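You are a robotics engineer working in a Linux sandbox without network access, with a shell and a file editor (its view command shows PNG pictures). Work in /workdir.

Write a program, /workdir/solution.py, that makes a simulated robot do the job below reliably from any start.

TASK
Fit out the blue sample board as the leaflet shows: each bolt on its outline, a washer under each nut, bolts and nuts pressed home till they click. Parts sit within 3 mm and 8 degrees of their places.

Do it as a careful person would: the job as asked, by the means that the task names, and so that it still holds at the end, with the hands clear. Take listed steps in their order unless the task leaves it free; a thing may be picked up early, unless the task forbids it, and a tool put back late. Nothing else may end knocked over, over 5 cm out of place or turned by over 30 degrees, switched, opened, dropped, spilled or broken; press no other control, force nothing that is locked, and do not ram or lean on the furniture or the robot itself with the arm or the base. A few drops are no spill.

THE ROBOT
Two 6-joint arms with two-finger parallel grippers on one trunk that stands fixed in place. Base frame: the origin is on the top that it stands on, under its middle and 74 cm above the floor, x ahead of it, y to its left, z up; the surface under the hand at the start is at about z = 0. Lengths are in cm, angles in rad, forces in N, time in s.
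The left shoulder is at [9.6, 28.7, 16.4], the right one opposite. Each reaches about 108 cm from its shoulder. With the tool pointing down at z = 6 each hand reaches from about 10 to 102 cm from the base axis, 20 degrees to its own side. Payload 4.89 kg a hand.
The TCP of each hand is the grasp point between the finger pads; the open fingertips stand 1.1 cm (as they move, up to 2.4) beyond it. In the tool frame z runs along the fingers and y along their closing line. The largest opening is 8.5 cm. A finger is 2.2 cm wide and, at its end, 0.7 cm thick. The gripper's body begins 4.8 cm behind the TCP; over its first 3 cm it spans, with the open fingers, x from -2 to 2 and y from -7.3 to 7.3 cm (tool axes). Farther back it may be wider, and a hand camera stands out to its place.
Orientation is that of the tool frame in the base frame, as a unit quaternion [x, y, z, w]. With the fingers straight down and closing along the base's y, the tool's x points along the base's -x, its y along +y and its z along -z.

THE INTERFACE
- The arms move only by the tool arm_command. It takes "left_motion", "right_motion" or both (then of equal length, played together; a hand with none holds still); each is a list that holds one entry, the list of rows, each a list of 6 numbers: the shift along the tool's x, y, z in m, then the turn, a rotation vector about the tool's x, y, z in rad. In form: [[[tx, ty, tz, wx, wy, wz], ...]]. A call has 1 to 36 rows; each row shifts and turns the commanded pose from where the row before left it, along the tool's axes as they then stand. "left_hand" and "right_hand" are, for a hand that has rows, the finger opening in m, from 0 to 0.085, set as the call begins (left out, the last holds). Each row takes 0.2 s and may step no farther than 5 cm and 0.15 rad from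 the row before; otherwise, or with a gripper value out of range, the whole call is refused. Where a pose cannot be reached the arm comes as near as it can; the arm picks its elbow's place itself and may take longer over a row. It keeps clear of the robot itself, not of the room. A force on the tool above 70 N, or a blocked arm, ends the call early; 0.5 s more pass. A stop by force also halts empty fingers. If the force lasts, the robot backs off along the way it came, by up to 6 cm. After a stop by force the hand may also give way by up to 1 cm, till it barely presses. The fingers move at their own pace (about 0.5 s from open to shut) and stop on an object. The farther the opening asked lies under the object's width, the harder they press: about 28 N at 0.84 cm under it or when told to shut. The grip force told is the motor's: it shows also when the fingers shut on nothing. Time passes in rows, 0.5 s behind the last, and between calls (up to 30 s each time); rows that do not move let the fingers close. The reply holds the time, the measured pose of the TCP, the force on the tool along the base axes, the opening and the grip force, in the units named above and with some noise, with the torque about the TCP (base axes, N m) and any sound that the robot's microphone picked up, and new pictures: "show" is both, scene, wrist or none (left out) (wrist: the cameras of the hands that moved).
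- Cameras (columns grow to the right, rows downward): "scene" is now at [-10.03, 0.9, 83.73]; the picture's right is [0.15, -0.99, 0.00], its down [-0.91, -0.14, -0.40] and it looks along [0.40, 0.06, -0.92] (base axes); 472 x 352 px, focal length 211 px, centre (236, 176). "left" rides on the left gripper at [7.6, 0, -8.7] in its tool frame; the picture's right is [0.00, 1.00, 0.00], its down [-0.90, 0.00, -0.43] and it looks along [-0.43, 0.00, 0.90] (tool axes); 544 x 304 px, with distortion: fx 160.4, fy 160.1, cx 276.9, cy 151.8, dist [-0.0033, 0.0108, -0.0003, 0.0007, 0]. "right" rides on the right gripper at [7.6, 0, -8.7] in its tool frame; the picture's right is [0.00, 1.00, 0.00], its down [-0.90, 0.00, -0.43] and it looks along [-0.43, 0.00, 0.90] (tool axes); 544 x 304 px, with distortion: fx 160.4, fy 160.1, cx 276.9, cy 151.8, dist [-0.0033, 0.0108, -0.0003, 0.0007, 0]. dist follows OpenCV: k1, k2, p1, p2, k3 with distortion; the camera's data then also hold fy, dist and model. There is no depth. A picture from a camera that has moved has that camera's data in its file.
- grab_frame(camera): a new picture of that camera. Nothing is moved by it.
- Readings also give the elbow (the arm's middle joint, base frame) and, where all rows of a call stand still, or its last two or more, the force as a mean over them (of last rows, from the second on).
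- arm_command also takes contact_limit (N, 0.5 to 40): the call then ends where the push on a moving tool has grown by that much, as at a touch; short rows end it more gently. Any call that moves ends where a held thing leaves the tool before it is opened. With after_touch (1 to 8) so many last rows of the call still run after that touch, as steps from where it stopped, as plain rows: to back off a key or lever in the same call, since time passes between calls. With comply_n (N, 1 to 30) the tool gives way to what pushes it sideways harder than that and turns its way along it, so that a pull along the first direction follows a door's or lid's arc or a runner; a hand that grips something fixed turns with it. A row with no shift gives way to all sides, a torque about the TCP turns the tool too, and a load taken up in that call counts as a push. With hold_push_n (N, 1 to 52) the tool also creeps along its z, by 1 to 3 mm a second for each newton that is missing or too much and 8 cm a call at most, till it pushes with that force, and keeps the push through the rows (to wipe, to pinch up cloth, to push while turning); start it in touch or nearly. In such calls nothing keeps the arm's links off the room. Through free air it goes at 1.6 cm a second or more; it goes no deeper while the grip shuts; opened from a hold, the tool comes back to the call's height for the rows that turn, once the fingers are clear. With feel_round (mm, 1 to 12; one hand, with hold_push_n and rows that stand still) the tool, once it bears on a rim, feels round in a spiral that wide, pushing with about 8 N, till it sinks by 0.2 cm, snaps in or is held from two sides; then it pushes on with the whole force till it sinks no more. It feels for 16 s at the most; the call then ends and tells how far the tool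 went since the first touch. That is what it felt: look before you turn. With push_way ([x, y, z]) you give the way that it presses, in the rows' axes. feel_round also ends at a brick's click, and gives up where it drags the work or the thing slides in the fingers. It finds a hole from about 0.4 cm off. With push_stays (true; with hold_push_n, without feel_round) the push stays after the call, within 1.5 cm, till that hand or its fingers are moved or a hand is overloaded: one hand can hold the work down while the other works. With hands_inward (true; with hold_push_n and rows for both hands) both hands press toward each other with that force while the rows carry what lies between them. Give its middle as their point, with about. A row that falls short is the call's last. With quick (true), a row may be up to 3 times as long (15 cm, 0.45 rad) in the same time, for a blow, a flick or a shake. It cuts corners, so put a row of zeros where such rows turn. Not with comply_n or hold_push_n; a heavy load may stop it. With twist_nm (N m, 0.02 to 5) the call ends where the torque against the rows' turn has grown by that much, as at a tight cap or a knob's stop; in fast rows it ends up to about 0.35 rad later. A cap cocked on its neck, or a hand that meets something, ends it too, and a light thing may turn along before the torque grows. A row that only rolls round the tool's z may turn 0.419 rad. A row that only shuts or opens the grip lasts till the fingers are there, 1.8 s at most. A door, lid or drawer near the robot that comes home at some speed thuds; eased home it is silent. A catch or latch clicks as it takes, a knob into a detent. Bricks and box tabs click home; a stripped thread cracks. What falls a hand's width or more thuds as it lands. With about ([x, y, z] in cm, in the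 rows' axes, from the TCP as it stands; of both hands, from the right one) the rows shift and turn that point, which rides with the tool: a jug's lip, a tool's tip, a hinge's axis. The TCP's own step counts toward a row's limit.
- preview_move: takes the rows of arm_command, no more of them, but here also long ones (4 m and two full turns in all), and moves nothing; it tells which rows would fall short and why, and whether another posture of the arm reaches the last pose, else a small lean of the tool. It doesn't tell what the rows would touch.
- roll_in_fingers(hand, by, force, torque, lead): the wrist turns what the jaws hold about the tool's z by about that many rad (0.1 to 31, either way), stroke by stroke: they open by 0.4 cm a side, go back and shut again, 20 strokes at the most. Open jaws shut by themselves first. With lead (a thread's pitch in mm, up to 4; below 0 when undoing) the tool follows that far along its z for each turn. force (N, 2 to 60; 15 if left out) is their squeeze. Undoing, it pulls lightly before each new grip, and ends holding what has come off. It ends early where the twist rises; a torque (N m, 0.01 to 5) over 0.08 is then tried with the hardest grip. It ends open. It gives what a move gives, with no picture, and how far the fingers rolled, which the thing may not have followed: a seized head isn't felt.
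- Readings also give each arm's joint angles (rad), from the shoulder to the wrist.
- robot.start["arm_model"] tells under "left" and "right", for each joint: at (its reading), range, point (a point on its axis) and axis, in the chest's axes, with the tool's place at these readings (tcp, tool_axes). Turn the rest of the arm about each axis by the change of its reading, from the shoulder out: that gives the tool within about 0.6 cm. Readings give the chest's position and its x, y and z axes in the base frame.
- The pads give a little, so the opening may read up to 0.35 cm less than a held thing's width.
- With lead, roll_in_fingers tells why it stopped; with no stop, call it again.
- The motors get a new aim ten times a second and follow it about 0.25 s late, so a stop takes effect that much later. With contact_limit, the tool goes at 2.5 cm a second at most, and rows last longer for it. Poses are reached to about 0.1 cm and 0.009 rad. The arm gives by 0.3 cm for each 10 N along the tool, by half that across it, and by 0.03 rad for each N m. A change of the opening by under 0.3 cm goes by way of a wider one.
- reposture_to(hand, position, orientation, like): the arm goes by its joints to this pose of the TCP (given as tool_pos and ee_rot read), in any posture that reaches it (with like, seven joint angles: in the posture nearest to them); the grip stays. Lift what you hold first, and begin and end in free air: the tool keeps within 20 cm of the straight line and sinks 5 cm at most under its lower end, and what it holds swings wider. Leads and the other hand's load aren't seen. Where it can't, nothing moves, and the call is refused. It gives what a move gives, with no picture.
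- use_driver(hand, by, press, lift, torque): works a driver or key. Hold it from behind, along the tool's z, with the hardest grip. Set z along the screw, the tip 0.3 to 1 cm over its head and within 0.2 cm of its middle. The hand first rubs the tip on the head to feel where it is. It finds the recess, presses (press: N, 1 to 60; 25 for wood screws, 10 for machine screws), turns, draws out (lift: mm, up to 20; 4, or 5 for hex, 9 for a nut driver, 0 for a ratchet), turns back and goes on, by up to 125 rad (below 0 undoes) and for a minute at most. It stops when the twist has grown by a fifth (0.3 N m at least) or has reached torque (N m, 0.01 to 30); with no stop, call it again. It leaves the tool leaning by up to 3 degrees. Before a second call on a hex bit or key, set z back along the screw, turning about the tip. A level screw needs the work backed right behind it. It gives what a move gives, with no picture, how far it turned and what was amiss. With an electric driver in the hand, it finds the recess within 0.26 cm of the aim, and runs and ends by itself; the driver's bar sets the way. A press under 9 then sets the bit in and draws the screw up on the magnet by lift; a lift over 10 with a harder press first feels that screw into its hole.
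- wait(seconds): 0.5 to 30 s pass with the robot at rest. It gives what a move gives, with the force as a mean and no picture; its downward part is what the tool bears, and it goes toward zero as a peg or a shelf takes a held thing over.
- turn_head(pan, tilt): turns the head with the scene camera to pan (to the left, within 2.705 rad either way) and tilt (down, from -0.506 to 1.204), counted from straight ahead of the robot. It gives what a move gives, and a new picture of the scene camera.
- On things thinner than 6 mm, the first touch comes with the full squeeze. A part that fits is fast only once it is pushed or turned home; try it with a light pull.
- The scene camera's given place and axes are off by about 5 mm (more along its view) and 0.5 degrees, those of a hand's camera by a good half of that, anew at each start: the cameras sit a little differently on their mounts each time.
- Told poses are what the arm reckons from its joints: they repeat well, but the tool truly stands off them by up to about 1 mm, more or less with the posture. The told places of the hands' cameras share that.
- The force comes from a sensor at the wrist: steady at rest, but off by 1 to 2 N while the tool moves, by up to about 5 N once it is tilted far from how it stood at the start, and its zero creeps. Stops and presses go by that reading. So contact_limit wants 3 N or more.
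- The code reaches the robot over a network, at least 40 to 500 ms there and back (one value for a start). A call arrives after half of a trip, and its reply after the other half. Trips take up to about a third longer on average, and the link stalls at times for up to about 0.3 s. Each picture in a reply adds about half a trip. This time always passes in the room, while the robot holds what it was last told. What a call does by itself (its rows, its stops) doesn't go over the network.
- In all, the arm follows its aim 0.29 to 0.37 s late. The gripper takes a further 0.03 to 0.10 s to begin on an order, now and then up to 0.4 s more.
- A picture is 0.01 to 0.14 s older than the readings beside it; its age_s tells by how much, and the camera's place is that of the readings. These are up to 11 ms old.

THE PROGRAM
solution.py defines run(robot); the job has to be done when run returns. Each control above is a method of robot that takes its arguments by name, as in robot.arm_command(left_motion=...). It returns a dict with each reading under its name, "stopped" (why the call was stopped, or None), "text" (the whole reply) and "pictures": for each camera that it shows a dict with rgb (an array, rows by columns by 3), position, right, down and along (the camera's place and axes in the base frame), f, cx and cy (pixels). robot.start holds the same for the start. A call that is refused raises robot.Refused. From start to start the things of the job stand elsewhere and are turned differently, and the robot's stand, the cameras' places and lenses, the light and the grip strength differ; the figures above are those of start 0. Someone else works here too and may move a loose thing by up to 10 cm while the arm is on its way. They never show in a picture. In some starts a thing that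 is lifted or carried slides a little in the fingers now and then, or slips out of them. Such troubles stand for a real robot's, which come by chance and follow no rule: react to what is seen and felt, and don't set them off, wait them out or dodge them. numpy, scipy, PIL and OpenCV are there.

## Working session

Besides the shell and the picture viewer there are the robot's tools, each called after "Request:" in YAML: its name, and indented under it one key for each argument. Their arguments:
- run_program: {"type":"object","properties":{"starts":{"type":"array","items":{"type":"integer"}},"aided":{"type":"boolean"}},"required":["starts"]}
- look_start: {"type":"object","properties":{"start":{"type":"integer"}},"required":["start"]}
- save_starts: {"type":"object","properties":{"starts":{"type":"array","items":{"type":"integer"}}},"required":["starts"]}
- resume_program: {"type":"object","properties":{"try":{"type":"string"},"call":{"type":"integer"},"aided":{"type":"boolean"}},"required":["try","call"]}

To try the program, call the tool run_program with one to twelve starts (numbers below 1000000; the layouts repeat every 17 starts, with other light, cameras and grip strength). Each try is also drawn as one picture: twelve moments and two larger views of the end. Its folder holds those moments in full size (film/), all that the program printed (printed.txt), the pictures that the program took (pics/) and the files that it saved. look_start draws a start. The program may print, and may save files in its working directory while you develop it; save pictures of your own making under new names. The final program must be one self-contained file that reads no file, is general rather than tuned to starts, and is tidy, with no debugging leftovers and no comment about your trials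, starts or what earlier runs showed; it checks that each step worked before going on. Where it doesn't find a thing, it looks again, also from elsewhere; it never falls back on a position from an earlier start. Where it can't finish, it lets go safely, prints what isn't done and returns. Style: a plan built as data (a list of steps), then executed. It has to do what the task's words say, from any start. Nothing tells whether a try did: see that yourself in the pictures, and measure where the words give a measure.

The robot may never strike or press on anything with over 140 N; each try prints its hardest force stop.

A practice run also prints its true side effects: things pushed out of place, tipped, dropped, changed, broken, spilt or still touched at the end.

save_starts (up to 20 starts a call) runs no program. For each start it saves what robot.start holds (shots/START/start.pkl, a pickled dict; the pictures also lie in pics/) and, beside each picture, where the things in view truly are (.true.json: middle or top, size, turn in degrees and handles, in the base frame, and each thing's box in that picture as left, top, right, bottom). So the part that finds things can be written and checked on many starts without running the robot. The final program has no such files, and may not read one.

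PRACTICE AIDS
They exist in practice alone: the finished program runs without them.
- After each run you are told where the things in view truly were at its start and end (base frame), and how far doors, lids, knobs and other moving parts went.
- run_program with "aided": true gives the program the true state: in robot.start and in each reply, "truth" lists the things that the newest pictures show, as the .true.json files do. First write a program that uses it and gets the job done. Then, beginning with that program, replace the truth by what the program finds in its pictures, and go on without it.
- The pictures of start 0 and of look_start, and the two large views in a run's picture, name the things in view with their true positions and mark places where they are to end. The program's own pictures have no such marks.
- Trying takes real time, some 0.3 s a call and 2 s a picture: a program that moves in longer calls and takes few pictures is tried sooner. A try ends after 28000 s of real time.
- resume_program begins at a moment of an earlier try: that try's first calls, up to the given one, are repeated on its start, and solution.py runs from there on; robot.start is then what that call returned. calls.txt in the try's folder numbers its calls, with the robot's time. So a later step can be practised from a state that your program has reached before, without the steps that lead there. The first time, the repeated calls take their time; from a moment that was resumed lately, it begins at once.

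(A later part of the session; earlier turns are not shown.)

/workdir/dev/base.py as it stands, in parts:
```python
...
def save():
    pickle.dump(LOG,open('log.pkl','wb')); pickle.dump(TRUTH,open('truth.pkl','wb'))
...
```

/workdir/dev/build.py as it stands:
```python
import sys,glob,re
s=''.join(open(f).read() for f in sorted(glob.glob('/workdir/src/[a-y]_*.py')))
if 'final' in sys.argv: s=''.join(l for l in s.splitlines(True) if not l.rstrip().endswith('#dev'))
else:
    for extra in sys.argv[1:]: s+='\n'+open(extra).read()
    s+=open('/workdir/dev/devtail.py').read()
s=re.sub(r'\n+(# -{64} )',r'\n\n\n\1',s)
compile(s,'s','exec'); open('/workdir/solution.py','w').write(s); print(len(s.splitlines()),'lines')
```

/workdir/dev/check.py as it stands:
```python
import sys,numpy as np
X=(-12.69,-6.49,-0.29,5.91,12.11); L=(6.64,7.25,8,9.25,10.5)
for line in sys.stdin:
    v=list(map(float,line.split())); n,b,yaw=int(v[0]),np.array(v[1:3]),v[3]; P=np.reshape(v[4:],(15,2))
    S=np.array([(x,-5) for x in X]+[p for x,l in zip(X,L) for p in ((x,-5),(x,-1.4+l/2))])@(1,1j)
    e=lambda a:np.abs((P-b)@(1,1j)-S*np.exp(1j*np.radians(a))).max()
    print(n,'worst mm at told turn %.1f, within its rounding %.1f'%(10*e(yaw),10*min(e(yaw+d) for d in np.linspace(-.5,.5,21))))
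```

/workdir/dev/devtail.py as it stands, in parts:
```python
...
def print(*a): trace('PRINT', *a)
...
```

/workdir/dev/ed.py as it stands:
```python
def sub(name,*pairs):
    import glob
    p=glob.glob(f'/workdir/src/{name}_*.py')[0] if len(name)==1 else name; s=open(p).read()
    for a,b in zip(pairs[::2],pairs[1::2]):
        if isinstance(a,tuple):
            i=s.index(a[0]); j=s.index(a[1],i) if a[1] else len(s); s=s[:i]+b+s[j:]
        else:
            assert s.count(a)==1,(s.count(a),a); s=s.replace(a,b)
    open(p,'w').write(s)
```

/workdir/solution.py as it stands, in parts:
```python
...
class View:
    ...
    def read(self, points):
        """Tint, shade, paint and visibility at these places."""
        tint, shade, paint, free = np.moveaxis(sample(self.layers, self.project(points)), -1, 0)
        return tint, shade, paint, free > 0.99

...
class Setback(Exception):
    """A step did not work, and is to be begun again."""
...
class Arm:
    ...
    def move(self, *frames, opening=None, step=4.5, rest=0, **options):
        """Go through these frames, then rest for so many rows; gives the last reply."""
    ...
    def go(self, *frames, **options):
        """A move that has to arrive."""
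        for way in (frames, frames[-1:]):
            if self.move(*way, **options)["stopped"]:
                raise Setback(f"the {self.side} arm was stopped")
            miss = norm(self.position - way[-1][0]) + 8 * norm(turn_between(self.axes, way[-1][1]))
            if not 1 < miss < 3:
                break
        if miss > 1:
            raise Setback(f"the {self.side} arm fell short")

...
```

Request:
run_program:
  starts: [1187,2188,3189,4190,5191,6192,7193,8194,9195,10196,11197,12198]

```text
start 1187: the program ran to its end; ended at 1286 s after 730 calls; force stops 0; side effects: none; picture: runs/039_start1187/film.png
truly, at the start (base frame, cm): blue sample board middle [28.3, -1.3, 2.7], turned -92.0 degrees; size ten washer middle [35.3, -39.8, 2.7], turned -88.0 degrees; size twelve washer middle [35.0, -30.2, 2.7], turned -88.0 degrees; size sixteen washer middle [35.4, -44.6, 2.8], turned -88.0 degrees; size twenty washer middle [34.9, -25.4, 2.8], turned -88.0 degrees; size twenty-four washer middle [35.2, -35.0, 2.8], turned -88.0 degrees; size ten bolt middle [31.6, 34.8, 2.3], turned -89.0 degrees; size twelve nut middle [42.3, -14.5, 0.5], turned -158.0 degrees; size twelve bolt middle [16.4, 25.1, 0.8], turned 127.0 degrees; size sixteen nut middle [28.1, -25.9, 0.7], turned 121.0 degrees; size sixteen bolt middle [41.9, 33.9, 1.0], turned -50.0 degrees; size twenty nut middle [21.4, -25.0, 0.8], turned 170.0 degrees; size twenty bolt middle [11.9, 0.9, 1.3], turned 28.0 degrees; size twenty-four bolt middle [22.0, 45.4, 1.7], turned 26.0 degrees; leaflet middle [56.4, -2.0, 13.3], turned -90.0 degrees; washer board middle [35.2, -35.0, 1.6], turned -88.0 degrees
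truly, at the end (base frame, cm): blue sample board middle [28.3, -1.3, 2.7], turned -92.0 degrees; size ten washer middle [23.9, 11.6, 2.2], turned -1.0 degrees; size twelve washer middle [23.6, 5.3, 2.2], turned 180.0 degrees; size sixteen washer middle [23.3, -0.8, 2.3], turned 30.0 degrees; size twenty washer middle [23.1, -7.1, 2.3], turned 179.0 degrees; size twenty-four washer middle [22.9, -13.2, 2.3], turned 179.0 degrees; size ten nut middle [23.9, 11.6, 2.7], turned 87.0 degrees; size ten bolt middle [30.8, 11.3, 3.3], turned -92.0 degrees; size twelve nut middle [23.6, 5.4, 2.9], turned -153.0 degrees; size twelve bolt middle [30.8, 5.1, 3.4], turned -92.0 degrees; size sixteen nut middle [23.4, -0.8, 3.1], turned -93.0 degrees; size sixteen bolt middle [31.0, -1.1, 3.7], turned -92.0 degrees; size twenty nut middle [23.1, -7.0, 3.2], turned 147.0 degrees; size twenty bolt middle [31.3, -7.4, 4.0], turned -93.0 degrees; size twenty-four nut middle [22.8, -13.2, 3.5], turned -92.0 degrees; size twenty-four bolt middle [31.7, -13.6, 4.4], turned -93.0 degrees
The board is fitted out.

start 2188: the program ran to its end; ended at 1212 s after 738 calls; force stops 0; side effects: none; picture: runs/039_start2188/film.png
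truly, at the start (base frame, cm): blue sample board middle [20.1, 7.7, 2.7], turned -90.0 degrees; size ten washer middle [39.0, -23.3, 2.7], turned -89.0 degrees; size twelve washer middle [38.8, -13.7, 2.7], turned -89.0 degrees; size sixteen washer middle [39.1, -28.1, 2.8], turned -89.0 degrees; size twenty washer middle [38.7, -8.9, 2.8], turned -89.0 degrees; size twenty-four washer middle [38.9, -18.5, 2.8], turned -89.0 degrees; size ten bolt middle [33.6, 48.6, 2.3], turned -81.0 degrees; size twelve bolt middle [42.1, 44.6, 0.8], turned -73.0 degrees; size sixteen nut middle [55.1, -29.0, 0.7], turned 26.0 degrees; size twenty nut middle [42.6, -43.4, 0.8], turned -146.0 degrees; size twenty bolt middle [35.9, 33.8, 3.1], turned -81.0 degrees; size twenty-four nut middle [22.6, -18.4, 1.0], turned -142.0 degrees; size twenty-four bolt middle [21.9, 40.7, 1.7], turned -16.0 degrees; leaflet middle [54.7, -1.4, 13.3], turned -94.0 degrees; washer board middle [38.9, -18.5, 1.6], turned -89.0 degrees; bolt rest middle [34.4, 43.4, 2.2], turned -81.0 degrees
truly, at the end (base frame, cm): blue sample board middle [20.1, 7.7, 2.7], turned -90.0 degrees; size ten washer middle [15.1, 20.4, 2.2], turned 1.0 degrees; size twelve washer middle [15.2, 14.1, 2.2], turned -178.0 degrees; size sixteen washer middle [15.2, 8.0, 2.3], turned 31.0 degrees; size twenty washer middle [15.1, 1.7, 2.3], turned 1.0 degrees; size twenty-four washer middle [15.1, -4.5, 2.3], turned 2.0 degrees; size ten nut middle [15.1, 20.3, 2.7], turned -90.0 degrees; size ten bolt middle [22.0, 20.4, 3.3], turned -90.0 degrees; size twelve nut middle [15.1, 14.1, 2.9], turned 151.0 degrees; size twelve bolt middle [22.3, 14.2, 3.4], turned -90.0 degrees; size sixteen nut middle [15.1, 7.9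, 3.1], turned -30.0 degrees; size sixteen bolt middle [22.7, 8.0, 3.7], turned -90.0 degrees; size twenty nut middle [15.1, 1.7, 3.2], turned -150.0 degrees; size twenty bolt middle [23.4, 1.7, 4.1], turned -90.0 degrees; size twenty-four nut middle [15.2, -4.5, 3.5], turned -30.0 degrees; size twenty-four bolt middle [24.1, -4.4, 4.5], turned -90.0 degrees
fit the M24 nut: it isn't under the hand
The board is fitted out.

start 3189: the program ran to its end; ended at 1063 s after 689 calls; force stops 0; side effects: none; picture: runs/039_start3189/film.png
truly, at the start (base frame, cm): blue sample board middle [24.9, 3.1, 2.7], turned -3.0 degrees; size ten washer middle [37.5, -27.4, 2.7], turned -97.0 degrees; size twelve washer middle [38.6, -17.8, 2.7], turned -97.0 degrees; size sixteen washer middle [36.9, -32.1, 2.8], turned -97.0 degrees; size twenty washer middle [39.2, -13.1, 2.8], turned -97.0 degrees; size twenty-four washer middle [38.1, -22.6, 2.8], turned -97.0 degrees; size ten bolt middle [35.6, 41.2, 2.3], turned -86.0 degrees; size twelve bolt middle [45.6, 31.3, 0.8], turned 137.0 degrees; size sixteen bolt middle [23.9, 28.8, 1.0], turned 87.0 degrees; size twenty nut middle [29.7, -22.9, 0.8], turned 134.0 degrees; size twenty-four nut middle [45.9, -42.4, 1.0], turned 140.0 degrees; size twenty-four bolt middle [36.0, 36.0, 3.4], turned -86.0 degrees; leaflet middle [58.4, -8.1, 13.3], turned -92.0 degrees; washer board middle [38.1, -22.6, 1.6], turned -97.0 degrees; bolt rest middle [36.0, 35.9, 2.2], turned -86.0 degrees
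truly, at the end (base frame, cm): blue sample board middle [27.3, 10.8, 2.7], turned -1.0 degrees; size ten washer middle [14.6, 5.9, 2.2], turned -99.0 degrees; size twelve washer middle [20.7, 5.9, 2.2], turned 80.0 degrees; size sixteen washer middle [27.0, 5.7, 2.3], turned -99.0 degrees; size twenty washer middle [33.1, 5.7, 2.3], turned -98.0 degrees; size twenty-four washer middle [39.4, 5.7, 2.3], turned -99.0 degrees; size ten nut middle [14.5, 5.9, 2.7], turned 60.0 degrees; size ten bolt middle [14.6, 12.8, 3.3], turned 0.0 degrees; size twelve nut middle [20.7, 5.8, 2.9], turned -120.0 degrees; size twelve bolt middle [20.8, 13.1, 3.4], turned -1.0 degrees; size sixteen nut middle [26.9, 5.8, 3.1], turned -120.0 degrees; size sixteen bolt middle [27.0, 13.4, 3.7], turned -1.0 degrees; size twenty nut middle [33.1, 5.7, 3.2], turned -120.0 degrees; size twenty bolt middle [33.2, 13.9, 4.0], turned 0.0 degrees; size twenty-four nut middle [39.3, 5.7, 3.5], turned -120.0 degrees; size twenty-four bolt middle [39.4, 14.5, 4.4], turned 0.0 degrees
calibrate the right camera: the views of the board don't agree
The board is fitted out.

start 4190: the program ran to its end; ended at 1375 s after 730 calls; force stops 0; side effects: none; picture: runs/039_start4190/film.png
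truly, at the start (base frame, cm): blue sample board middle [31.9, 2.5, 2.7], turned -91.0 degrees; size ten washer middle [37.4, -35.6, 2.7], turned -83.0 degrees; size twelve washer middle [36.2, -26.0, 2.7], turned -83.0 degrees; size sixteen washer middle [38.0, -40.3, 2.8], turned -83.0 degrees; size twenty washer middle [35.5, -21.3, 2.8], turned -83.0 degrees; size twenty-four washer middle [36.8, -30.8, 2.8], turned -83.0 degrees; size ten bolt middle [34.0, 39.9, 2.3], turned -92.0 degrees; size twelve bolt middle [45.6, 18.1, 0.8], turned 7.0 degrees; size sixteen nut middle [9.3, -21.2, 0.7], turned 105.0 degrees; size sixteen bolt middle [45.1, 48.6, 1.0], turned -62.0 degrees; size twenty nut middle [57.6, -29.6, 0.8], turned -134.0 degrees; size twenty bolt middle [24.5, 35.2, 1.3], turned 14.0 degrees; size twenty-four bolt middle [47.2, 36.0, 1.7], turned -52.0 degrees; leaflet middle [59.9, -1.2, 13.3], turned -92.0 degrees; washer board middle [36.8, -30.8, 1.6], turned -83.0 degrees; bolt rest middle [33.8, 34.7, 2.2], turned -92.0 degrees
truly, at the end (base frame, cm): blue sample board middle [31.9, 2.5, 2.7], turned -91.0 degrees; size ten washer middle [27.2, 15.3, 2.2], turned -171.0 degrees; size twelve washer middle [27.0, 9.1, 2.2], turned 9.0 degrees; size sixteen washer middle [27.0, 2.9, 2.3], turned 8.0 degrees; size twenty washer middle [26.8, -3.3, 2.3], turned -172.0 degrees; size twenty-four washer middle [26.8, -9.5, 2.3], turned 13.0 degrees; size ten nut middle [27.1, 15.3, 2.7], turned 29.0 degrees; size ten bolt middle [34.0, 15.2, 3.3], turned -91.0 degrees; size twelve nut middle [27.0, 9.1, 2.9], turned -151.0 degrees; size twelve bolt middle [34.2, 9.0, 3.4], turned -91.0 degrees; size sixteen nut middle [26.9, 2.9, 3.1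], turned 149.0 degrees; size sixteen bolt middle [34.5, 2.8, 3.7], turned -91.0 degrees; size twenty nut middle [26.8, -3.3, 3.2], turned 150.0 degrees; size twenty bolt middle [35.1, -3.4, 4.0], turned -91.0 degrees; size twenty-four nut middle [26.7, -9.5, 3.5], turned 29.0 degrees; size twenty-four bolt middle [35.6, -9.6, 4.4], turned -91.0 degrees
fit the M20 nut: the right arm was stopped
The board is fitted out.

start 5191: the program ran to its end; ended at 1270 s after 687 calls; force stops 0; side effects: none; picture: runs/039_start5191/film.png
truly, at the start (base frame, cm): blue sample board middle [38.6, 13.6, 2.7], turned -88.0 degrees; size ten washer middle [41.1, -24.2, 2.7], turned -84.0 degrees; size twelve washer middle [40.0, -14.7, 2.7], turned -84.0 degrees; size sixteen washer middle [41.6, -29.0, 2.8], turned -84.0 degrees; size twenty washer middle [39.5, -9.9, 2.8], turned -84.0 degrees; size twenty-four washer middle [40.5, -19.4, 2.8], turned -84.0 degrees; size ten nut middle [40.9, -41.6, 0.4], turned 140.0 degrees; size ten bolt middle [36.0, 49.7, 2.3], turned -86.0 degrees; size twelve bolt middle [46.8, 40.0, 0.8], turned -131.0 degrees; size sixteen nut middle [11.4, -27.1, 0.7], turned 9.0 degrees; size sixteen bolt middle [42.3, 55.5, 1.6], turned 90.0 degrees; size twenty nut middle [19.2, -16.5, 0.8], turned 156.0 degrees; size twenty-four nut middle [9.1, -2.5, 1.0], turned 102.0 degrees; washer board middle [40.5, -19.4, 1.6], turned -84.0 degrees; leaflet middle [61.4, 13.0, 13.3], turned -90.0 degrees; bolt rest middle [36.4, 44.4, 2.2], turned -86.0 degrees
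truly, at the end (base frame, cm): blue sample board middle [38.5, 13.7, 2.7], turned -89.0 degrees; size ten washer middle [33.2, 26.2, 2.2], turned 10.0 degrees; size twelve washer middle [33.4, 20.0, 2.2], turned 10.0 degrees; size sixteen washer middle [33.5, 13.9, 2.3], turned 10.0 degrees; size twenty washer middle [33.7, 7.6, 2.3], turned 9.0 degrees; size twenty-four washer middle [33.9, 1.4, 2.3], turned 9.0 degrees; size ten nut middle [33.2, 26.2, 2.7], turned 152.0 degrees; size ten bolt middle [40.2, 26.4, 3.3], turned -88.0 degrees; size twelve nut middle [33.4, 20.0, 2.9], turned 92.0 degrees; size twelve bolt middle [40.6, 20.2, 3.4], turned -88.0 degrees; size sixteen nut middle [33.5, 13.8, 3.1], turned 92.0 degrees; size sixteen bolt middle [41.2, 14.0, 3.7], turned -88.0 degrees; size twenty nut middle [33.7, 7.6, 3.2], turned -148.0 degrees; size twenty bolt middle [41.9, 7.8, 4.0], turned -89.0 degrees; size twenty-four nut middle [33.9, 1.4, 3.5], turned -28.0 degrees; size twenty-four bolt middle [42.7, 1.7, 4.4], turned -88.0 degrees
The board is fitted out.

start 6192: the program ran to its end; ended at 1171 s after 762 calls; force stops 0; side effects: none; picture: runs/039_start6192/film.png
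truly, at the start (base frame, cm): blue sample board middle [22.4, -10.8, 2.7], turned -80.0 degrees; size ten washer middle [41.5, -42.8, 2.7], turned -85.0 degrees; size twelve washer middle [40.7, -33.2, 2.7], turned -85.0 degrees; size sixteen washer middle [41.9, -47.5, 2.8], turned -85.0 degrees; size twenty washer middle [40.2, -28.4, 2.8], turned -85.0 degrees; size twenty-four washer middle [41.1, -38.0, 2.8], turned -85.0 degrees; size ten nut middle [48.5, -28.6, 0.4], turned -116.0 degrees; size ten bolt middle [40.6, 34.0, 2.3], turned -88.0 degrees; size twelve nut middle [27.3, -36.3, 0.5], turned 26.0 degrees; size twelve bolt middle [24.3, 23.2, 0.8], turned 5.0 degrees; size sixteen nut middle [39.2, -6.8, 0.7], turned 161.0 degrees; size sixteen bolt middle [46.7, 8.8, 1.0], turned 30.0 degrees; size twenty nut middle [29.2, -41.0, 0.8], turned -101.0 degrees; size twenty bolt middle [26.4, 15.2, 1.3], turned -101.0 degrees; size twenty-four nut middle [45.3, -7.0, 1.0], turned -63.0 degrees; size twenty-four bolt middle [39.4, 43.1, 1.5], turned 0.0 degrees
truly, at the end (base frame, cm): blue sample board middle [22.4, -10.8, 2.7], turned -80.0 degrees; size ten washer middle [15.2, 0.8, 2.2], turned -13.0 degrees; size twelve washer middle [16.3, -5.3, 2.2], turned 17.0 degrees; size sixteen washer middle [17.4, -11.4, 2.3], turned 16.0 degrees; size twenty washer middle [18.6, -17.5, 2.3], turned -164.0 degrees; size twenty-four washer middle [19.7, -23.7, 2.3], turned -164.0 degrees; size ten nut middle [15.2, 0.8, 2.7], turned -20.0 degrees; size ten bolt middle [22.0, 2.0, 3.3], turned -80.0 degrees; size twelve nut middle [16.3, -5.3, 2.9], turned 101.0 degrees; size twelve bolt middle [23.5, -4.0, 3.4], turned -80.0 degrees; size sixteen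 nut middle [17.5, -11.4, 3.1], turned -140.0 degrees; size sixteen bolt middle [24.9, -10.0, 3.7], turned -80.0 degrees; size twenty nut middle [18.6, -17.5, 3.2], turned 101.0 degrees; size twenty bolt middle [26.7, -16.0, 4.0], turned -80.0 degrees; size twenty-four nut middle [19.7, -23.6, 3.5], turned -19.0 degrees; size twenty-four bolt middle [28.4, -22.0, 4.4], turned 62.0 degrees
fit the M20 nut: it isn't under the hand
The board is fitted out.

start 7193: the program ran to its end; ended at 1401 s after 723 calls; force stops 0; side effects: none; picture: runs/039_start7193/film.png
truly, at the start (base frame, cm): blue sample board middle [20.8, 3.8, 2.7], turned 94.0 degrees; size twelve washer middle [34.6, -24.7, 2.7], turned -83.0 degrees; size twenty washer middle [34.0, -19.9, 2.8], turned -83.0 degrees; size twenty-four washer middle [35.2, -29.5, 2.8], turned -83.0 degrees; size ten nut middle [42.9, -25.5, 0.4], turned 58.0 degrees; size ten bolt middle [30.9, 40.4, 2.3], turned -92.0 degrees; size twelve bolt middle [41.8, 36.2, 0.8], turned -63.0 degrees; size sixteen nut middle [2.2, -15.2, 0.7], turned 174.0 degrees; size sixteen bolt middle [28.8, 50.6, 1.0], turned 143.0 degrees; size twenty nut middle [0.8, -29.6, 0.8], turned 175.0 degrees; size twenty bolt middle [38.3, 7.1, 1.3], turned 48.0 degrees; size twenty-four nut middle [22.5, -24.6, 1.0], turned 42.0 degrees; size twenty-four bolt middle [21.1, 29.3, 1.7], turned 26.0 degrees; leaflet middle [56.4, 3.0, 13.3], turned -90.0 degrees; washer board middle [35.2, -29.5, 1.6], turned -83.0 degrees; bolt rest middle [30.6, 35.2, 2.2], turned -92.0 degrees
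truly, at the end (base frame, cm): blue sample board middle [20.7, 3.8, 2.7], turned 94.0 degrees; size ten washer middle [26.5, -8.5, 2.2], turned 14.0 degrees; size twelve washer middle [26.2, -2.4, 2.2], turned -166.0 degrees; size sixteen washer middle [25.7, 3.9, 2.3], turned 13.0 degrees; size twenty washer middle [25.4, 10.1, 2.3], turned 14.0 degrees; size twenty-four washer middle [24.9, 16.2, 2.3], turned 13.0 degrees; size ten nut middle [26.6, -8.5, 2.7], turned 33.0 degrees; size ten bolt middle [19.6, -9.0, 3.3], turned 94.0 degrees; size twelve nut middle [26.1, -2.3, 2.9], turned -86.0 degrees; size twelve bolt middle [18.9, -2.8, 3.4], turned 94.0 degrees; size sixteen nut middle [25.7, 3.8, 3.1], turned -27.0 degrees; size sixteen bolt middle [18.1, 3.3, 3.7], turned 94.0 degrees; size twenty nut middle [25.3, 10.0, 3.2], turned -146.0 degrees; size twenty bolt middle [17.1, 9.5, 4.0], turned 94.0 degrees; size twenty-four nut middle [24.9, 16.2, 3.5], turned 94.0 degrees; size twenty-four bolt middle [16.1, 15.6, 4.4], turned 94.0 degrees
The board is fitted out.

start 8194: the program ran to its end; ended at 1217 s after 691 calls; force stops 0; side effects: none; picture: runs/039_start8194/film.png
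truly, at the start (base frame, cm): blue sample board middle [28.5, 8.0, 2.7], turned -90.0 degrees; size ten washer middle [35.0, -28.6, 2.7], turned -90.0 degrees; size twelve washer middle [35.0, -19.0, 2.7], turned -90.0 degrees; size sixteen washer middle [35.0, -33.4, 2.8], turned -90.0 degrees; size twenty washer middle [35.0, -14.2, 2.8], turned -90.0 degrees; size twenty-four washer middle [35.0, -23.8, 2.8], turned -90.0 degrees; size sixteen nut middle [42.8, 0.2, 0.7], turned 87.0 degrees; size twenty nut middle [13.0, -2.7, 0.8], turned 167.0 degrees; size twenty-four nut middle [46.9, -35.0, 1.0], turned -149.0 degrees; size twenty-four bolt middle [43.2, 23.7, 1.7], turned 1.0 degrees; leaflet middle [56.7, 8.7, 13.3], turned -90.0 degrees; washer board middle [35.0, -23.8, 1.6], turned -90.0 degrees; pivot washer middle [38.5, 62.4, 2.8], turned -90.0 degrees; bolt rest middle [30.3, 39.3, 2.2], turned -91.0 degrees; pivot washer middle [38.5, 67.8, 2.8], turned -90.0 degrees
truly, at the end (base frame, cm): blue sample board middle [28.5, 8.0, 2.7], turned -90.0 degrees; size ten washer middle [23.6, 20.7, 2.2], turned -1.0 degrees; size twelve washer middle [23.6, 14.5, 2.2], turned -180.0 degrees; size sixteen washer middle [23.6, 8.3, 2.3], turned 0.0 degrees; size twenty washer middle [23.5, 2.0, 2.3], turned 1.0 degrees; size twenty-four washer middle [23.5, -4.1, 2.3], turned 0.0 degrees; size ten nut middle [23.5, 20.7, 2.7], turned -89.0 degrees; size ten bolt middle [30.4, 20.7, 3.3], turned -90.0 degrees; size twelve nut middle [23.5, 14.5, 2.9], turned 91.0 degrees; size twelve bolt middle [30.7, 14.5, 3.4], turned -90.0 degrees; size sixteen nut middle [23.5, 8.3, 3.1], turned 89.0 degrees; size sixteen bolt middle [31.1, 8.3, 3.7], turned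 -90.0 degrees; size twenty nut middle [23.5, 2.1, 3.2], turned 90.0 degrees; size twenty bolt middle [31.7, 2.1, 4.1], turned -90.0 degrees; size twenty-four nut middle [23.5, -4.1, 3.5], turned -151.0 degrees; size twenty-four bolt middle [32.4, -4.1, 4.4], turned -90.0 degrees
fit the M10 bolt: it lies just out of reach
The board is fitted out.

start 9195: the program ran to its end; ended at 1264 s after 692 calls; force stops 0; side effects: none; picture: runs/039_start9195/film.png
truly, at the start (base frame, cm): blue sample board middle [33.5, 13.0, 2.7], turned -90.0 degrees; size ten washer middle [39.7, -23.0, 2.7], turned -75.0 degrees; size twelve washer middle [37.2, -13.7, 2.7], turned -75.0 degrees; size sixteen washer middle [40.9, -27.6, 2.8], turned -75.0 degrees; size twenty washer middle [35.9, -9.1, 2.8], turned -75.0 degrees; size twenty-four washer middle [38.4, -18.4, 2.8], turned -75.0 degrees; size ten bolt middle [35.5, 50.0, 2.3], turned -90.0 degrees; size twelve bolt middle [27.5, 58.5, 0.8], turned -47.0 degrees; size sixteen nut middle [39.1, -39.8, 0.7], turned 173.0 degrees; size sixteen bolt middle [34.3, 62.8, 1.0], turned 108.0 degrees; size twenty nut middle [27.6, -16.3, 0.8], turned 178.0 degrees; size twenty-four nut middle [12.9, 4.9, 1.0], turned -87.0 degrees; size twenty-four bolt middle [47.6, 47.2, 1.7], turned -51.0 degrees; leaflet middle [57.2, 17.5, 13.3], turned -89.0 degrees; washer board middle [38.4, -18.4, 1.6], turned -75.0 degrees; bolt rest middle [35.5, 44.8, 2.2], turned -90.0 degrees
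truly, at the end (base frame, cm): blue sample board middle [33.6, 13.0, 2.7], turned -90.0 degrees; size ten washer middle [28.5, 25.7, 2.2], turned 15.0 degrees; size twelve washer middle [28.6, 19.5, 2.2], turned -165.0 degrees; size sixteen washer middle [28.6, 13.3, 2.3], turned -15.0 degrees; size twenty washer middle [28.5, 7.1, 2.3], turned 15.0 degrees; size twenty-four washer middle [28.6, 0.9, 2.3], turned -14.0 degrees; size ten nut middle [28.5, 25.7, 2.7], turned 150.0 degrees; size ten bolt middle [35.4, 25.7, 3.3], turned -90.0 degrees; size twelve nut middle [28.5, 19.5, 2.9], turned 151.0 degrees; size twelve bolt middle [35.8, 19.5, 3.4], turned -90.0 degrees; size sixteen nut middle [28.6, 13.3, 3.1], turned 150.0 degrees; size sixteen bolt middle [36.2, 13.3, 3.7], turned 90.0 degrees; size twenty nut middle [28.6, 7.1, 3.2], turned 90.0 degrees; size twenty bolt middle [36.8, 7.1, 4.0], turned -90.0 degrees; size twenty-four nut middle [28.6, 0.9, 3.5], turned -30.0 degrees; size twenty-four bolt middle [37.5, 0.9, 4.5], turned -90.0 degrees
fit the M20 nut: it isn't under the hand
The board is fitted out.

start 10196: the program ran to its end; ended at 1227 s after 678 calls; force stops 0; side effects: none; picture: runs/039_start10196/film.png
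truly, at the start (base frame, cm): blue sample board middle [32.4, 3.2, 2.7], turned -89.0 degrees; size ten washer middle [38.8, -34.0, 2.7], turned -87.0 degrees; size twelve washer middle [38.3, -24.4, 2.7], turned -87.0 degrees; size sixteen washer middle [39.0, -38.8, 2.8], turned -87.0 degrees; size twenty washer middle [38.1, -19.6, 2.8], turned -87.0 degrees; size twenty-four washer middle [38.6, -29.2, 2.8], turned -87.0 degrees; size ten nut middle [49.5, -47.9, 0.4], turned -173.0 degrees; size ten bolt middle [35.7, 40.0, 2.3], turned -91.0 degrees; size twelve nut middle [45.6, -3.9, 0.5], turned 28.0 degrees; size twelve bolt middle [43.4, 44.4, 0.8], turned -168.0 degrees; size sixteen bolt middle [26.1, 47.3, 1.0], turned 138.0 degrees; size twenty nut middle [11.5, -21.1, 0.8], turned -138.0 degrees; size twenty bolt middle [25.3, 25.7, 1.3], turned -152.0 degrees; size twenty-four nut middle [28.8, -26.9, 1.0], turned -41.0 degrees; size twenty-four bolt middle [23.6, 37.2, 1.7], turned 80.0 degrees; leaflet middle [61.4, 3.0, 13.3], turned -90.0 degrees
truly, at the end (base frame, cm): blue sample board middle [32.4, 3.2, 2.7], turned -89.0 degrees; size ten washer middle [27.3, 15.8, 2.2], turned -26.0 degrees; size twelve washer middle [27.4, 9.7, 2.2], turned 5.0 degrees; size sixteen washer middle [27.4, 3.4, 2.3], turned 33.0 degrees; size twenty washer middle [27.5, -2.8, 2.3], turned -176.0 degrees; size twenty-four washer middle [27.6, -9.0, 2.3], turned -176.0 degrees; size ten nut middle [27.3, 15.8, 2.7], turned -149.0 degrees; size ten bolt middle [34.2, 15.9, 3.3], turned -89.0 degrees; size twelve nut middle [27.3, 9.6, 2.9], turned 30.0 degrees; size twelve bolt middle [34.6, 9.7, 3.4], turned -90.0 degrees; size sixteen nut middle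 [27.4, 3.4, 3.1], turned 31.0 degrees; size sixteen bolt middle [35.0, 3.5, 3.7], turned -89.0 degrees; size twenty nut middle [27.5, -2.8, 3.2], turned -89.0 degrees; size twenty bolt middle [35.7, -2.7, 4.0], turned -89.0 degrees; size twenty-four nut middle [27.6, -9.0, 3.5], turned -29.0 degrees; size twenty-four bolt middle [36.4, -8.9, 4.5], turned -90.0 degrees
The board is fitted out.

start 11197: the program ran to its end; ended at 1164 s after 739 calls; force stops 0; side effects: none; picture: runs/039_start11197/film.png
truly, at the start (base frame, cm): blue sample board middle [21.2, 2.7, 2.7], turned 81.0 degrees; size ten washer middle [39.3, -35.8, 2.7], turned -90.0 degrees; size twelve washer middle [39.3, -26.2, 2.7], turned -90.0 degrees; size sixteen washer middle [39.3, -40.6, 2.8], turned -90.0 degrees; size twenty washer middle [39.2, -21.4, 2.8], turned -90.0 degrees; size twenty-four washer middle [39.3, -31.0, 2.8], turned -90.0 degrees; size ten bolt middle [35.1, 40.3, 2.3], turned -94.0 degrees; size twelve nut middle [36.5, -3.0, 0.5], turned -66.0 degrees; size twelve bolt middle [39.5, 30.9, 0.9], turned -173.0 degrees; size sixteen nut middle [28.5, -25.5, 0.7], turned 22.0 degrees; size sixteen bolt middle [42.1, 18.5, 1.0], turned 166.0 degrees; size twenty nut middle [49.2, -26.9, 0.8], turned 114.0 degrees; size twenty bolt middle [25.2, 32.5, 1.3], turned -174.0 degrees; size twenty-four nut middle [25.6, -39.3, 1.0], turned -85.0 degrees; size twenty-four bolt middle [46.7, 40.0, 1.7], turned -71.0 degrees; leaflet middle [61.4, 3.0, 13.3], turned -90.0 degrees
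truly, at the end (base frame, cm): blue sample board middle [21.1, 2.7, 2.7], turned 81.0 degrees; size ten washer middle [24.2, -10.6, 2.2], turned -158.0 degrees; size twelve washer middle [25.2, -4.5, 2.2], turned -8.0 degrees; size sixteen washer middle [26.1, 1.7, 2.3], turned -8.0 degrees; size twenty washer middle [26.9, 7.8, 2.3], turned 0.0 degrees; size twenty-four washer middle [27.9, 13.9, 2.3], turned -8.0 degrees; size ten nut middle [24.2, -10.6, 2.7], turned -38.0 degrees; size ten bolt middle [17.3, -9.6, 3.3], turned 82.0 degrees; size twelve nut middle [25.1, -4.5, 2.9], turned -38.0 degrees; size twelve bolt middle [18.0, -3.4, 3.4], turned 82.0 degrees; size sixteen nut middle [26.0, 1.6, 3.1], turned 82.0 degrees; size sixteen bolt middle [18.5, 2.8, 3.7], turned 81.0 degrees; size twenty nut middle [27.0, 7.8, 3.2], turned 142.0 degrees; size twenty bolt middle [18.8, 9.0, 4.0], turned 82.0 degrees; size twenty-four nut middle [27.9, 13.9, 3.5], turned -38.0 degrees; size twenty-four bolt middle [19.1, 15.2, 4.4], turned 81.0 degrees
fit the M12 bolt: the fingers don't get down beside it
fit the M12 bolt: the fingers don't get down beside it
The board is fitted out.

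start 12198: the program ran to its end; ended at 1127 s after 745 calls; force stops 0; side effects: none; picture: runs/039_start12198/film.png
truly, at the start (base frame, cm): blue sample board middle [33.5, 3.0, 2.7], turned -90.0 degrees; size ten washer middle [45.3, -37.0, 2.7], turned -94.0 degrees; size twelve washer middle [46.1, -27.5, 2.7], turned -94.0 degrees; size sixteen washer middle [45.0, -41.8, 2.8], turned -94.0 degrees; size twenty washer middle [46.5, -22.7, 2.8], turned -94.0 degrees; size twenty-four washer middle [45.7, -32.3, 2.8], turned -94.0 degrees; size ten nut middle [33.5, -23.1, 0.4], turned -164.0 degrees; size twelve nut middle [48.3, -47.8, 0.5], turned 3.0 degrees; size twelve bolt middle [47.8, 44.6, 0.8], turned -32.0 degrees; size sixteen bolt middle [24.2, 41.6, 1.0], turned 158.0 degrees; size twenty nut middle [32.4, -18.2, 0.8], turned -63.0 degrees; size twenty bolt middle [46.7, 23.4, 1.3], turned -96.0 degrees; size twenty-four nut middle [17.0, -1.8, 1.0], turned 113.0 degrees; size twenty-four bolt middle [47.1, 32.2, 1.7], turned -121.0 degrees; leaflet middle [61.4, 3.0, 13.3], turned -90.0 degrees; washer board middle [45.7, -32.3, 1.6], turned -94.0 degrees
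truly, at the end (base frame, cm): blue sample board middle [33.5, 3.0, 2.7], turned -90.0 degrees; size twelve washer middle [28.6, 9.5, 2.2], turned 175.0 degrees; size sixteen washer middle [28.6, 3.3, 2.3], turned -5.0 degrees; size twenty washer middle [28.6, -3.0, 2.3], turned 174.0 degrees; size twenty-four washer middle [28.6, -9.2, 2.3], turned 175.0 degrees; size ten nut middle [28.5, 15.7, 2.7], turned -150.0 degrees; size ten bolt middle [35.4, 15.7, 3.3], turned -90.0 degrees; size twelve nut middle [28.5, 9.5, 2.9], turned -90.0 degrees; size twelve bolt middle [35.7, 9.5, 3.4], turned -90.0 degrees; size sixteen nut middle [28.5, 3.3, 3.1], turned 90.0 degrees; size sixteen bolt middle [36.1, 3.3, 3.7], turned -90.0 degrees; size twenty nut middle [28.5, -2.9, 3.2], turned -150.0 degrees; size twenty bolt middle [36.8, -2.9, 4.0], turned -90.0 degrees; size twenty-four nut middle [28.6, -9.1, 3.5], turned 30.0 degrees; size twenty-four bolt middle [37.4, -9.1, 4.4], turned -90.0 degrees; leaflet middle [61.4, 3.0, 13.3], turned -90.0 degrees
fit the M20 nut: the right arm was stopped
fit the M12 nut: it isn't under the hand
The board is fitted out.
```

```bash
cd /workdir && python3 dev/check.py <<'E'
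1187 28.3 -1.3 -92 23.9 11.6 23.6 5.3 23.3 -0.8 23.1 -7.1 22.9 -13.2 23.9 11.6 30.8 11.3 23.6 5.4 30.8 5.1 23.4 -0.8 31.0 -1.1 23.1 -7.0 31.3 -7.4 22.8 -13.2 31.7 -13.6
2188 20.1 7.7 -90 15.1 20.4 15.2 14.1 15.2 8.0 15.1 1.7 15.1 -4.5 15.1 20.3 22.0 20.4 15.1 14.1 22.3 14.2 15.1 7.9 22.7 8.0 15.1 1.7 23.4 1.7 15.2 -4.5 24.1 -4.4
3189 27.3 10.8 -1 14.6 5.9 20.7 5.9 27.0 5.7 33.1 5.7 39.4 5.7 14.5 5.9 14.6 12.8 20.7 5.8 20.8 13.1 26.9 5.8 27.0 13.4 33.1 5.7 33.2 13.9 39.3 5.7 39.4 14.5
4190 31.9 2.5 -91 27.2 15.3 27.0 9.1 27.0 2.9 26.8 -3.3 26.8 -9.5 27.1 15.3 34.0 15.2 27.0 9.1 34.2 9.0 26.9 2.9 34.5 2.8 26.8 -3.3 35.1 -3.4 26.7 -9.5 35.6 -9.6
5191 38.5 13.7 -89 33.2 26.2 33.4 20.0 33.5 13.9 33.7 7.6 33.9 1.4 33.2 26.2 40.2 26.4 33.4 20.0 40.6 20.2 33.5 13.8 41.2 14.0 33.7 7.6 41.9 7.8 33.9 1.4 42.7 1.7
6192 22.4 -10.8 -80 15.2 0.8 16.3 -5.3 17.4 -11.4 18.6 -17.5 19.7 -23.7 15.2 0.8 22.0 2.0 16.3 -5.3 23.5 -4.0 17.5 -11.4 24.9 -10.0 18.6 -17.5 26.7 -16.0 19.7 -23.6 28.4 -22.0
7193 20.7 3.8 94 26.5 -8.5 26.2 -2.4 25.7 3.9 25.4 10.1 24.9 16.2 26.6 -8.5 19.6 -9.0 26.1 -2.3 18.9 -2.8 25.7 3.8 18.1 3.3 25.3 10.0 17.1 9.5 24.9 16.2 16.1 15.6
8194 28.5 8.0 -90 23.6 20.7 23.6 14.5 23.6 8.3 23.5 2.0 23.5 -4.1 23.5 20.7 30.4 20.7 23.5 14.5 30.7 14.5 23.5 8.3 31.1 8.3 23.5 2.1 31.7 2.1 23.5 -4.1 32.4 -4.1
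9195 33.6 13.0 -90 28.5 25.7 28.6 19.5 28.6 13.3 28.5 7.1 28.6 0.9 28.5 25.7 35.4 25.7 28.5 19.5 35.8 19.5 28.6 13.3 36.2 13.3 28.6 7.1 36.8 7.1 28.6 0.9 37.5 0.9
10196 32.4 3.2 -89 27.3 15.8 27.4 9.7 27.4 3.4 27.5 -2.8 27.6 -9.0 27.3 15.8 34.2 15.9 27.3 9.6 34.6 9.7 27.4 3.4 35.0 3.5 27.5 -2.8 35.7 -2.7 27.6 -9.0 36.4 -8.9
11197 21.1 2.7 81 24.2 -10.6 25.2 -4.5 26.1 1.7 26.9 7.8 27.9 13.9 24.2 -10.6 17.3 -9.6 25.1 -4.5 18.0 -3.4 26.0 1.6 18.5 2.8 27.0 7.8 18.8 9.0 27.9 13.9 19.1 15.2
12198 33.5 3.0 -90 28.5 15.7 28.6 9.5 28.6 3.3 28.6 -3.0 28.6 -9.2 28.5 15.7 35.4 15.7 28.5 9.5 35.7 9.5 28.5 3.3 36.1 3.3 28.5 -2.9 36.8 -2.9 28.6 -9.1 37.4 -9.1
E
python3 - <<'E'
import glob
from PIL import Image
W=Image.new('RGB',(1088,1000))
for i,(r,k) in enumerate((('039_start12198',-2),('039_start6192',-2),('039_start9195',-2))):
    fs=sorted(glob.glob(f'/workdir/runs/{r}/pics/*.png'),key=lambda f:int(f.split('/')[-1].split('_')[0]))
    im=Image.open(fs[k]).convert('RGB')
    if i==0: W.paste(im.crop((136,70,408,244)).resize((1088,696),Image.BICUBIC),(0,0))
    else: W.paste(im,(544*(i-1),696))
W.save('/workdir/v/a.png')
E
```

```text
1187 worst mm at told turn 1.6, within its rounding 1.0
2188 worst mm at told turn 1.5, within its rounding 1.4
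3189 worst mm at told turn 1.5, within its rounding 1.1
4190 worst mm at told turn 1.1, within its rounding 1.0
5191 worst mm at told turn 2.2, within its rounding 1.2
6192 worst mm at told turn 1.6, within its rounding 0.9
7193 worst mm at told turn 1.4, within its rounding 1.2
8194 worst mm at told turn 1.0, within its rounding 1.0
9195 worst mm at told turn 1.2, within its rounding 1.1
10196 worst mm at told turn 1.5, within its rounding 0.9
11197 worst mm at told turn 1.8, within its rounding 1.2
12198 worst mm at told turn 1.3, within its rounding 1.2
```

View /workdir/v/a.png

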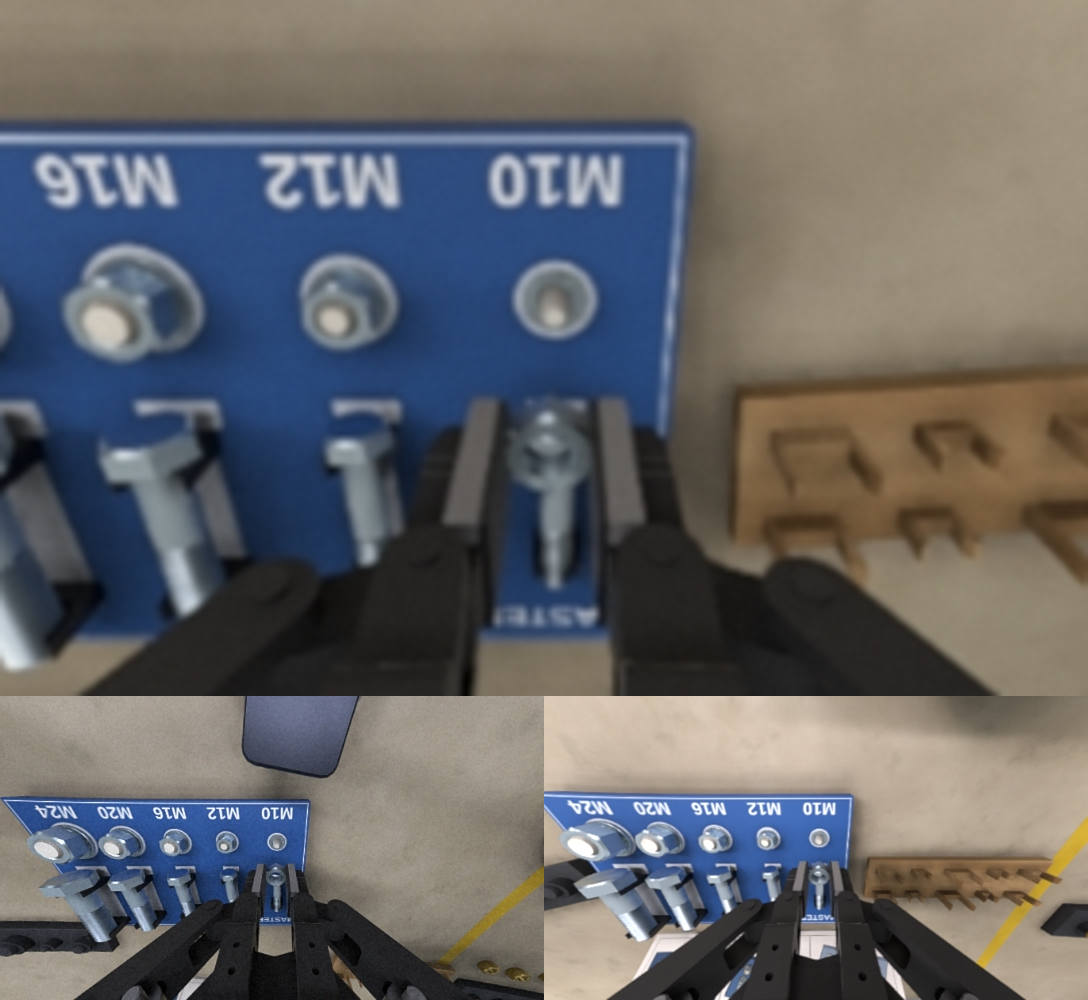

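```bash
cd /workdir && cat > /tmp/e.py <<'E'
exec(open('/workdir/dev/ed.py').read())
sub('e', '''            if self.move(*way, **options)["stopped"]:
                raise Setback(f"the {self.side} arm was stopped")
''', '''            reason = self.move(*way, **options)["stopped"]
            if reason:
                raise Setback(f"the {self.side} arm was stopped ({reason})")
''')
E
python3 /tmp/e.py; python3 dev/build.py final; python3 dev/lint.py; diff solution.py dev/solution_038.py; grep -n -i "truth\|trace(\|keep(\|#dev\|open(\|trial\|pickle\|sleep" solution.py; awk 'length>120' solution.py | wc -l; python3 -c "print([(n,n%17) for n in (20010,20012,31009,31011,42007,42009,42011,53011,53013,64016,75001,86019)])"
```

```text
1720 lines
unused def run
undefined set()
778,780c778,779
<             reason = self.move(*way, **options)["stopped"]
<             if reason:
<                 raise Setback(f"the {self.side} arm was stopped ({reason})")
---
>             if self.move(*way, **options)["stopped"]:
>                 raise Setback(f"the {self.side} arm was stopped")
0
[(20010, 1), (20012, 3), (31009, 1), (31011, 3), (42007, 0), (42009, 2), (42011, 4), (53011, 5), (53013, 7), (64016, 11), (75001, 14), (86019, 16)]
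```

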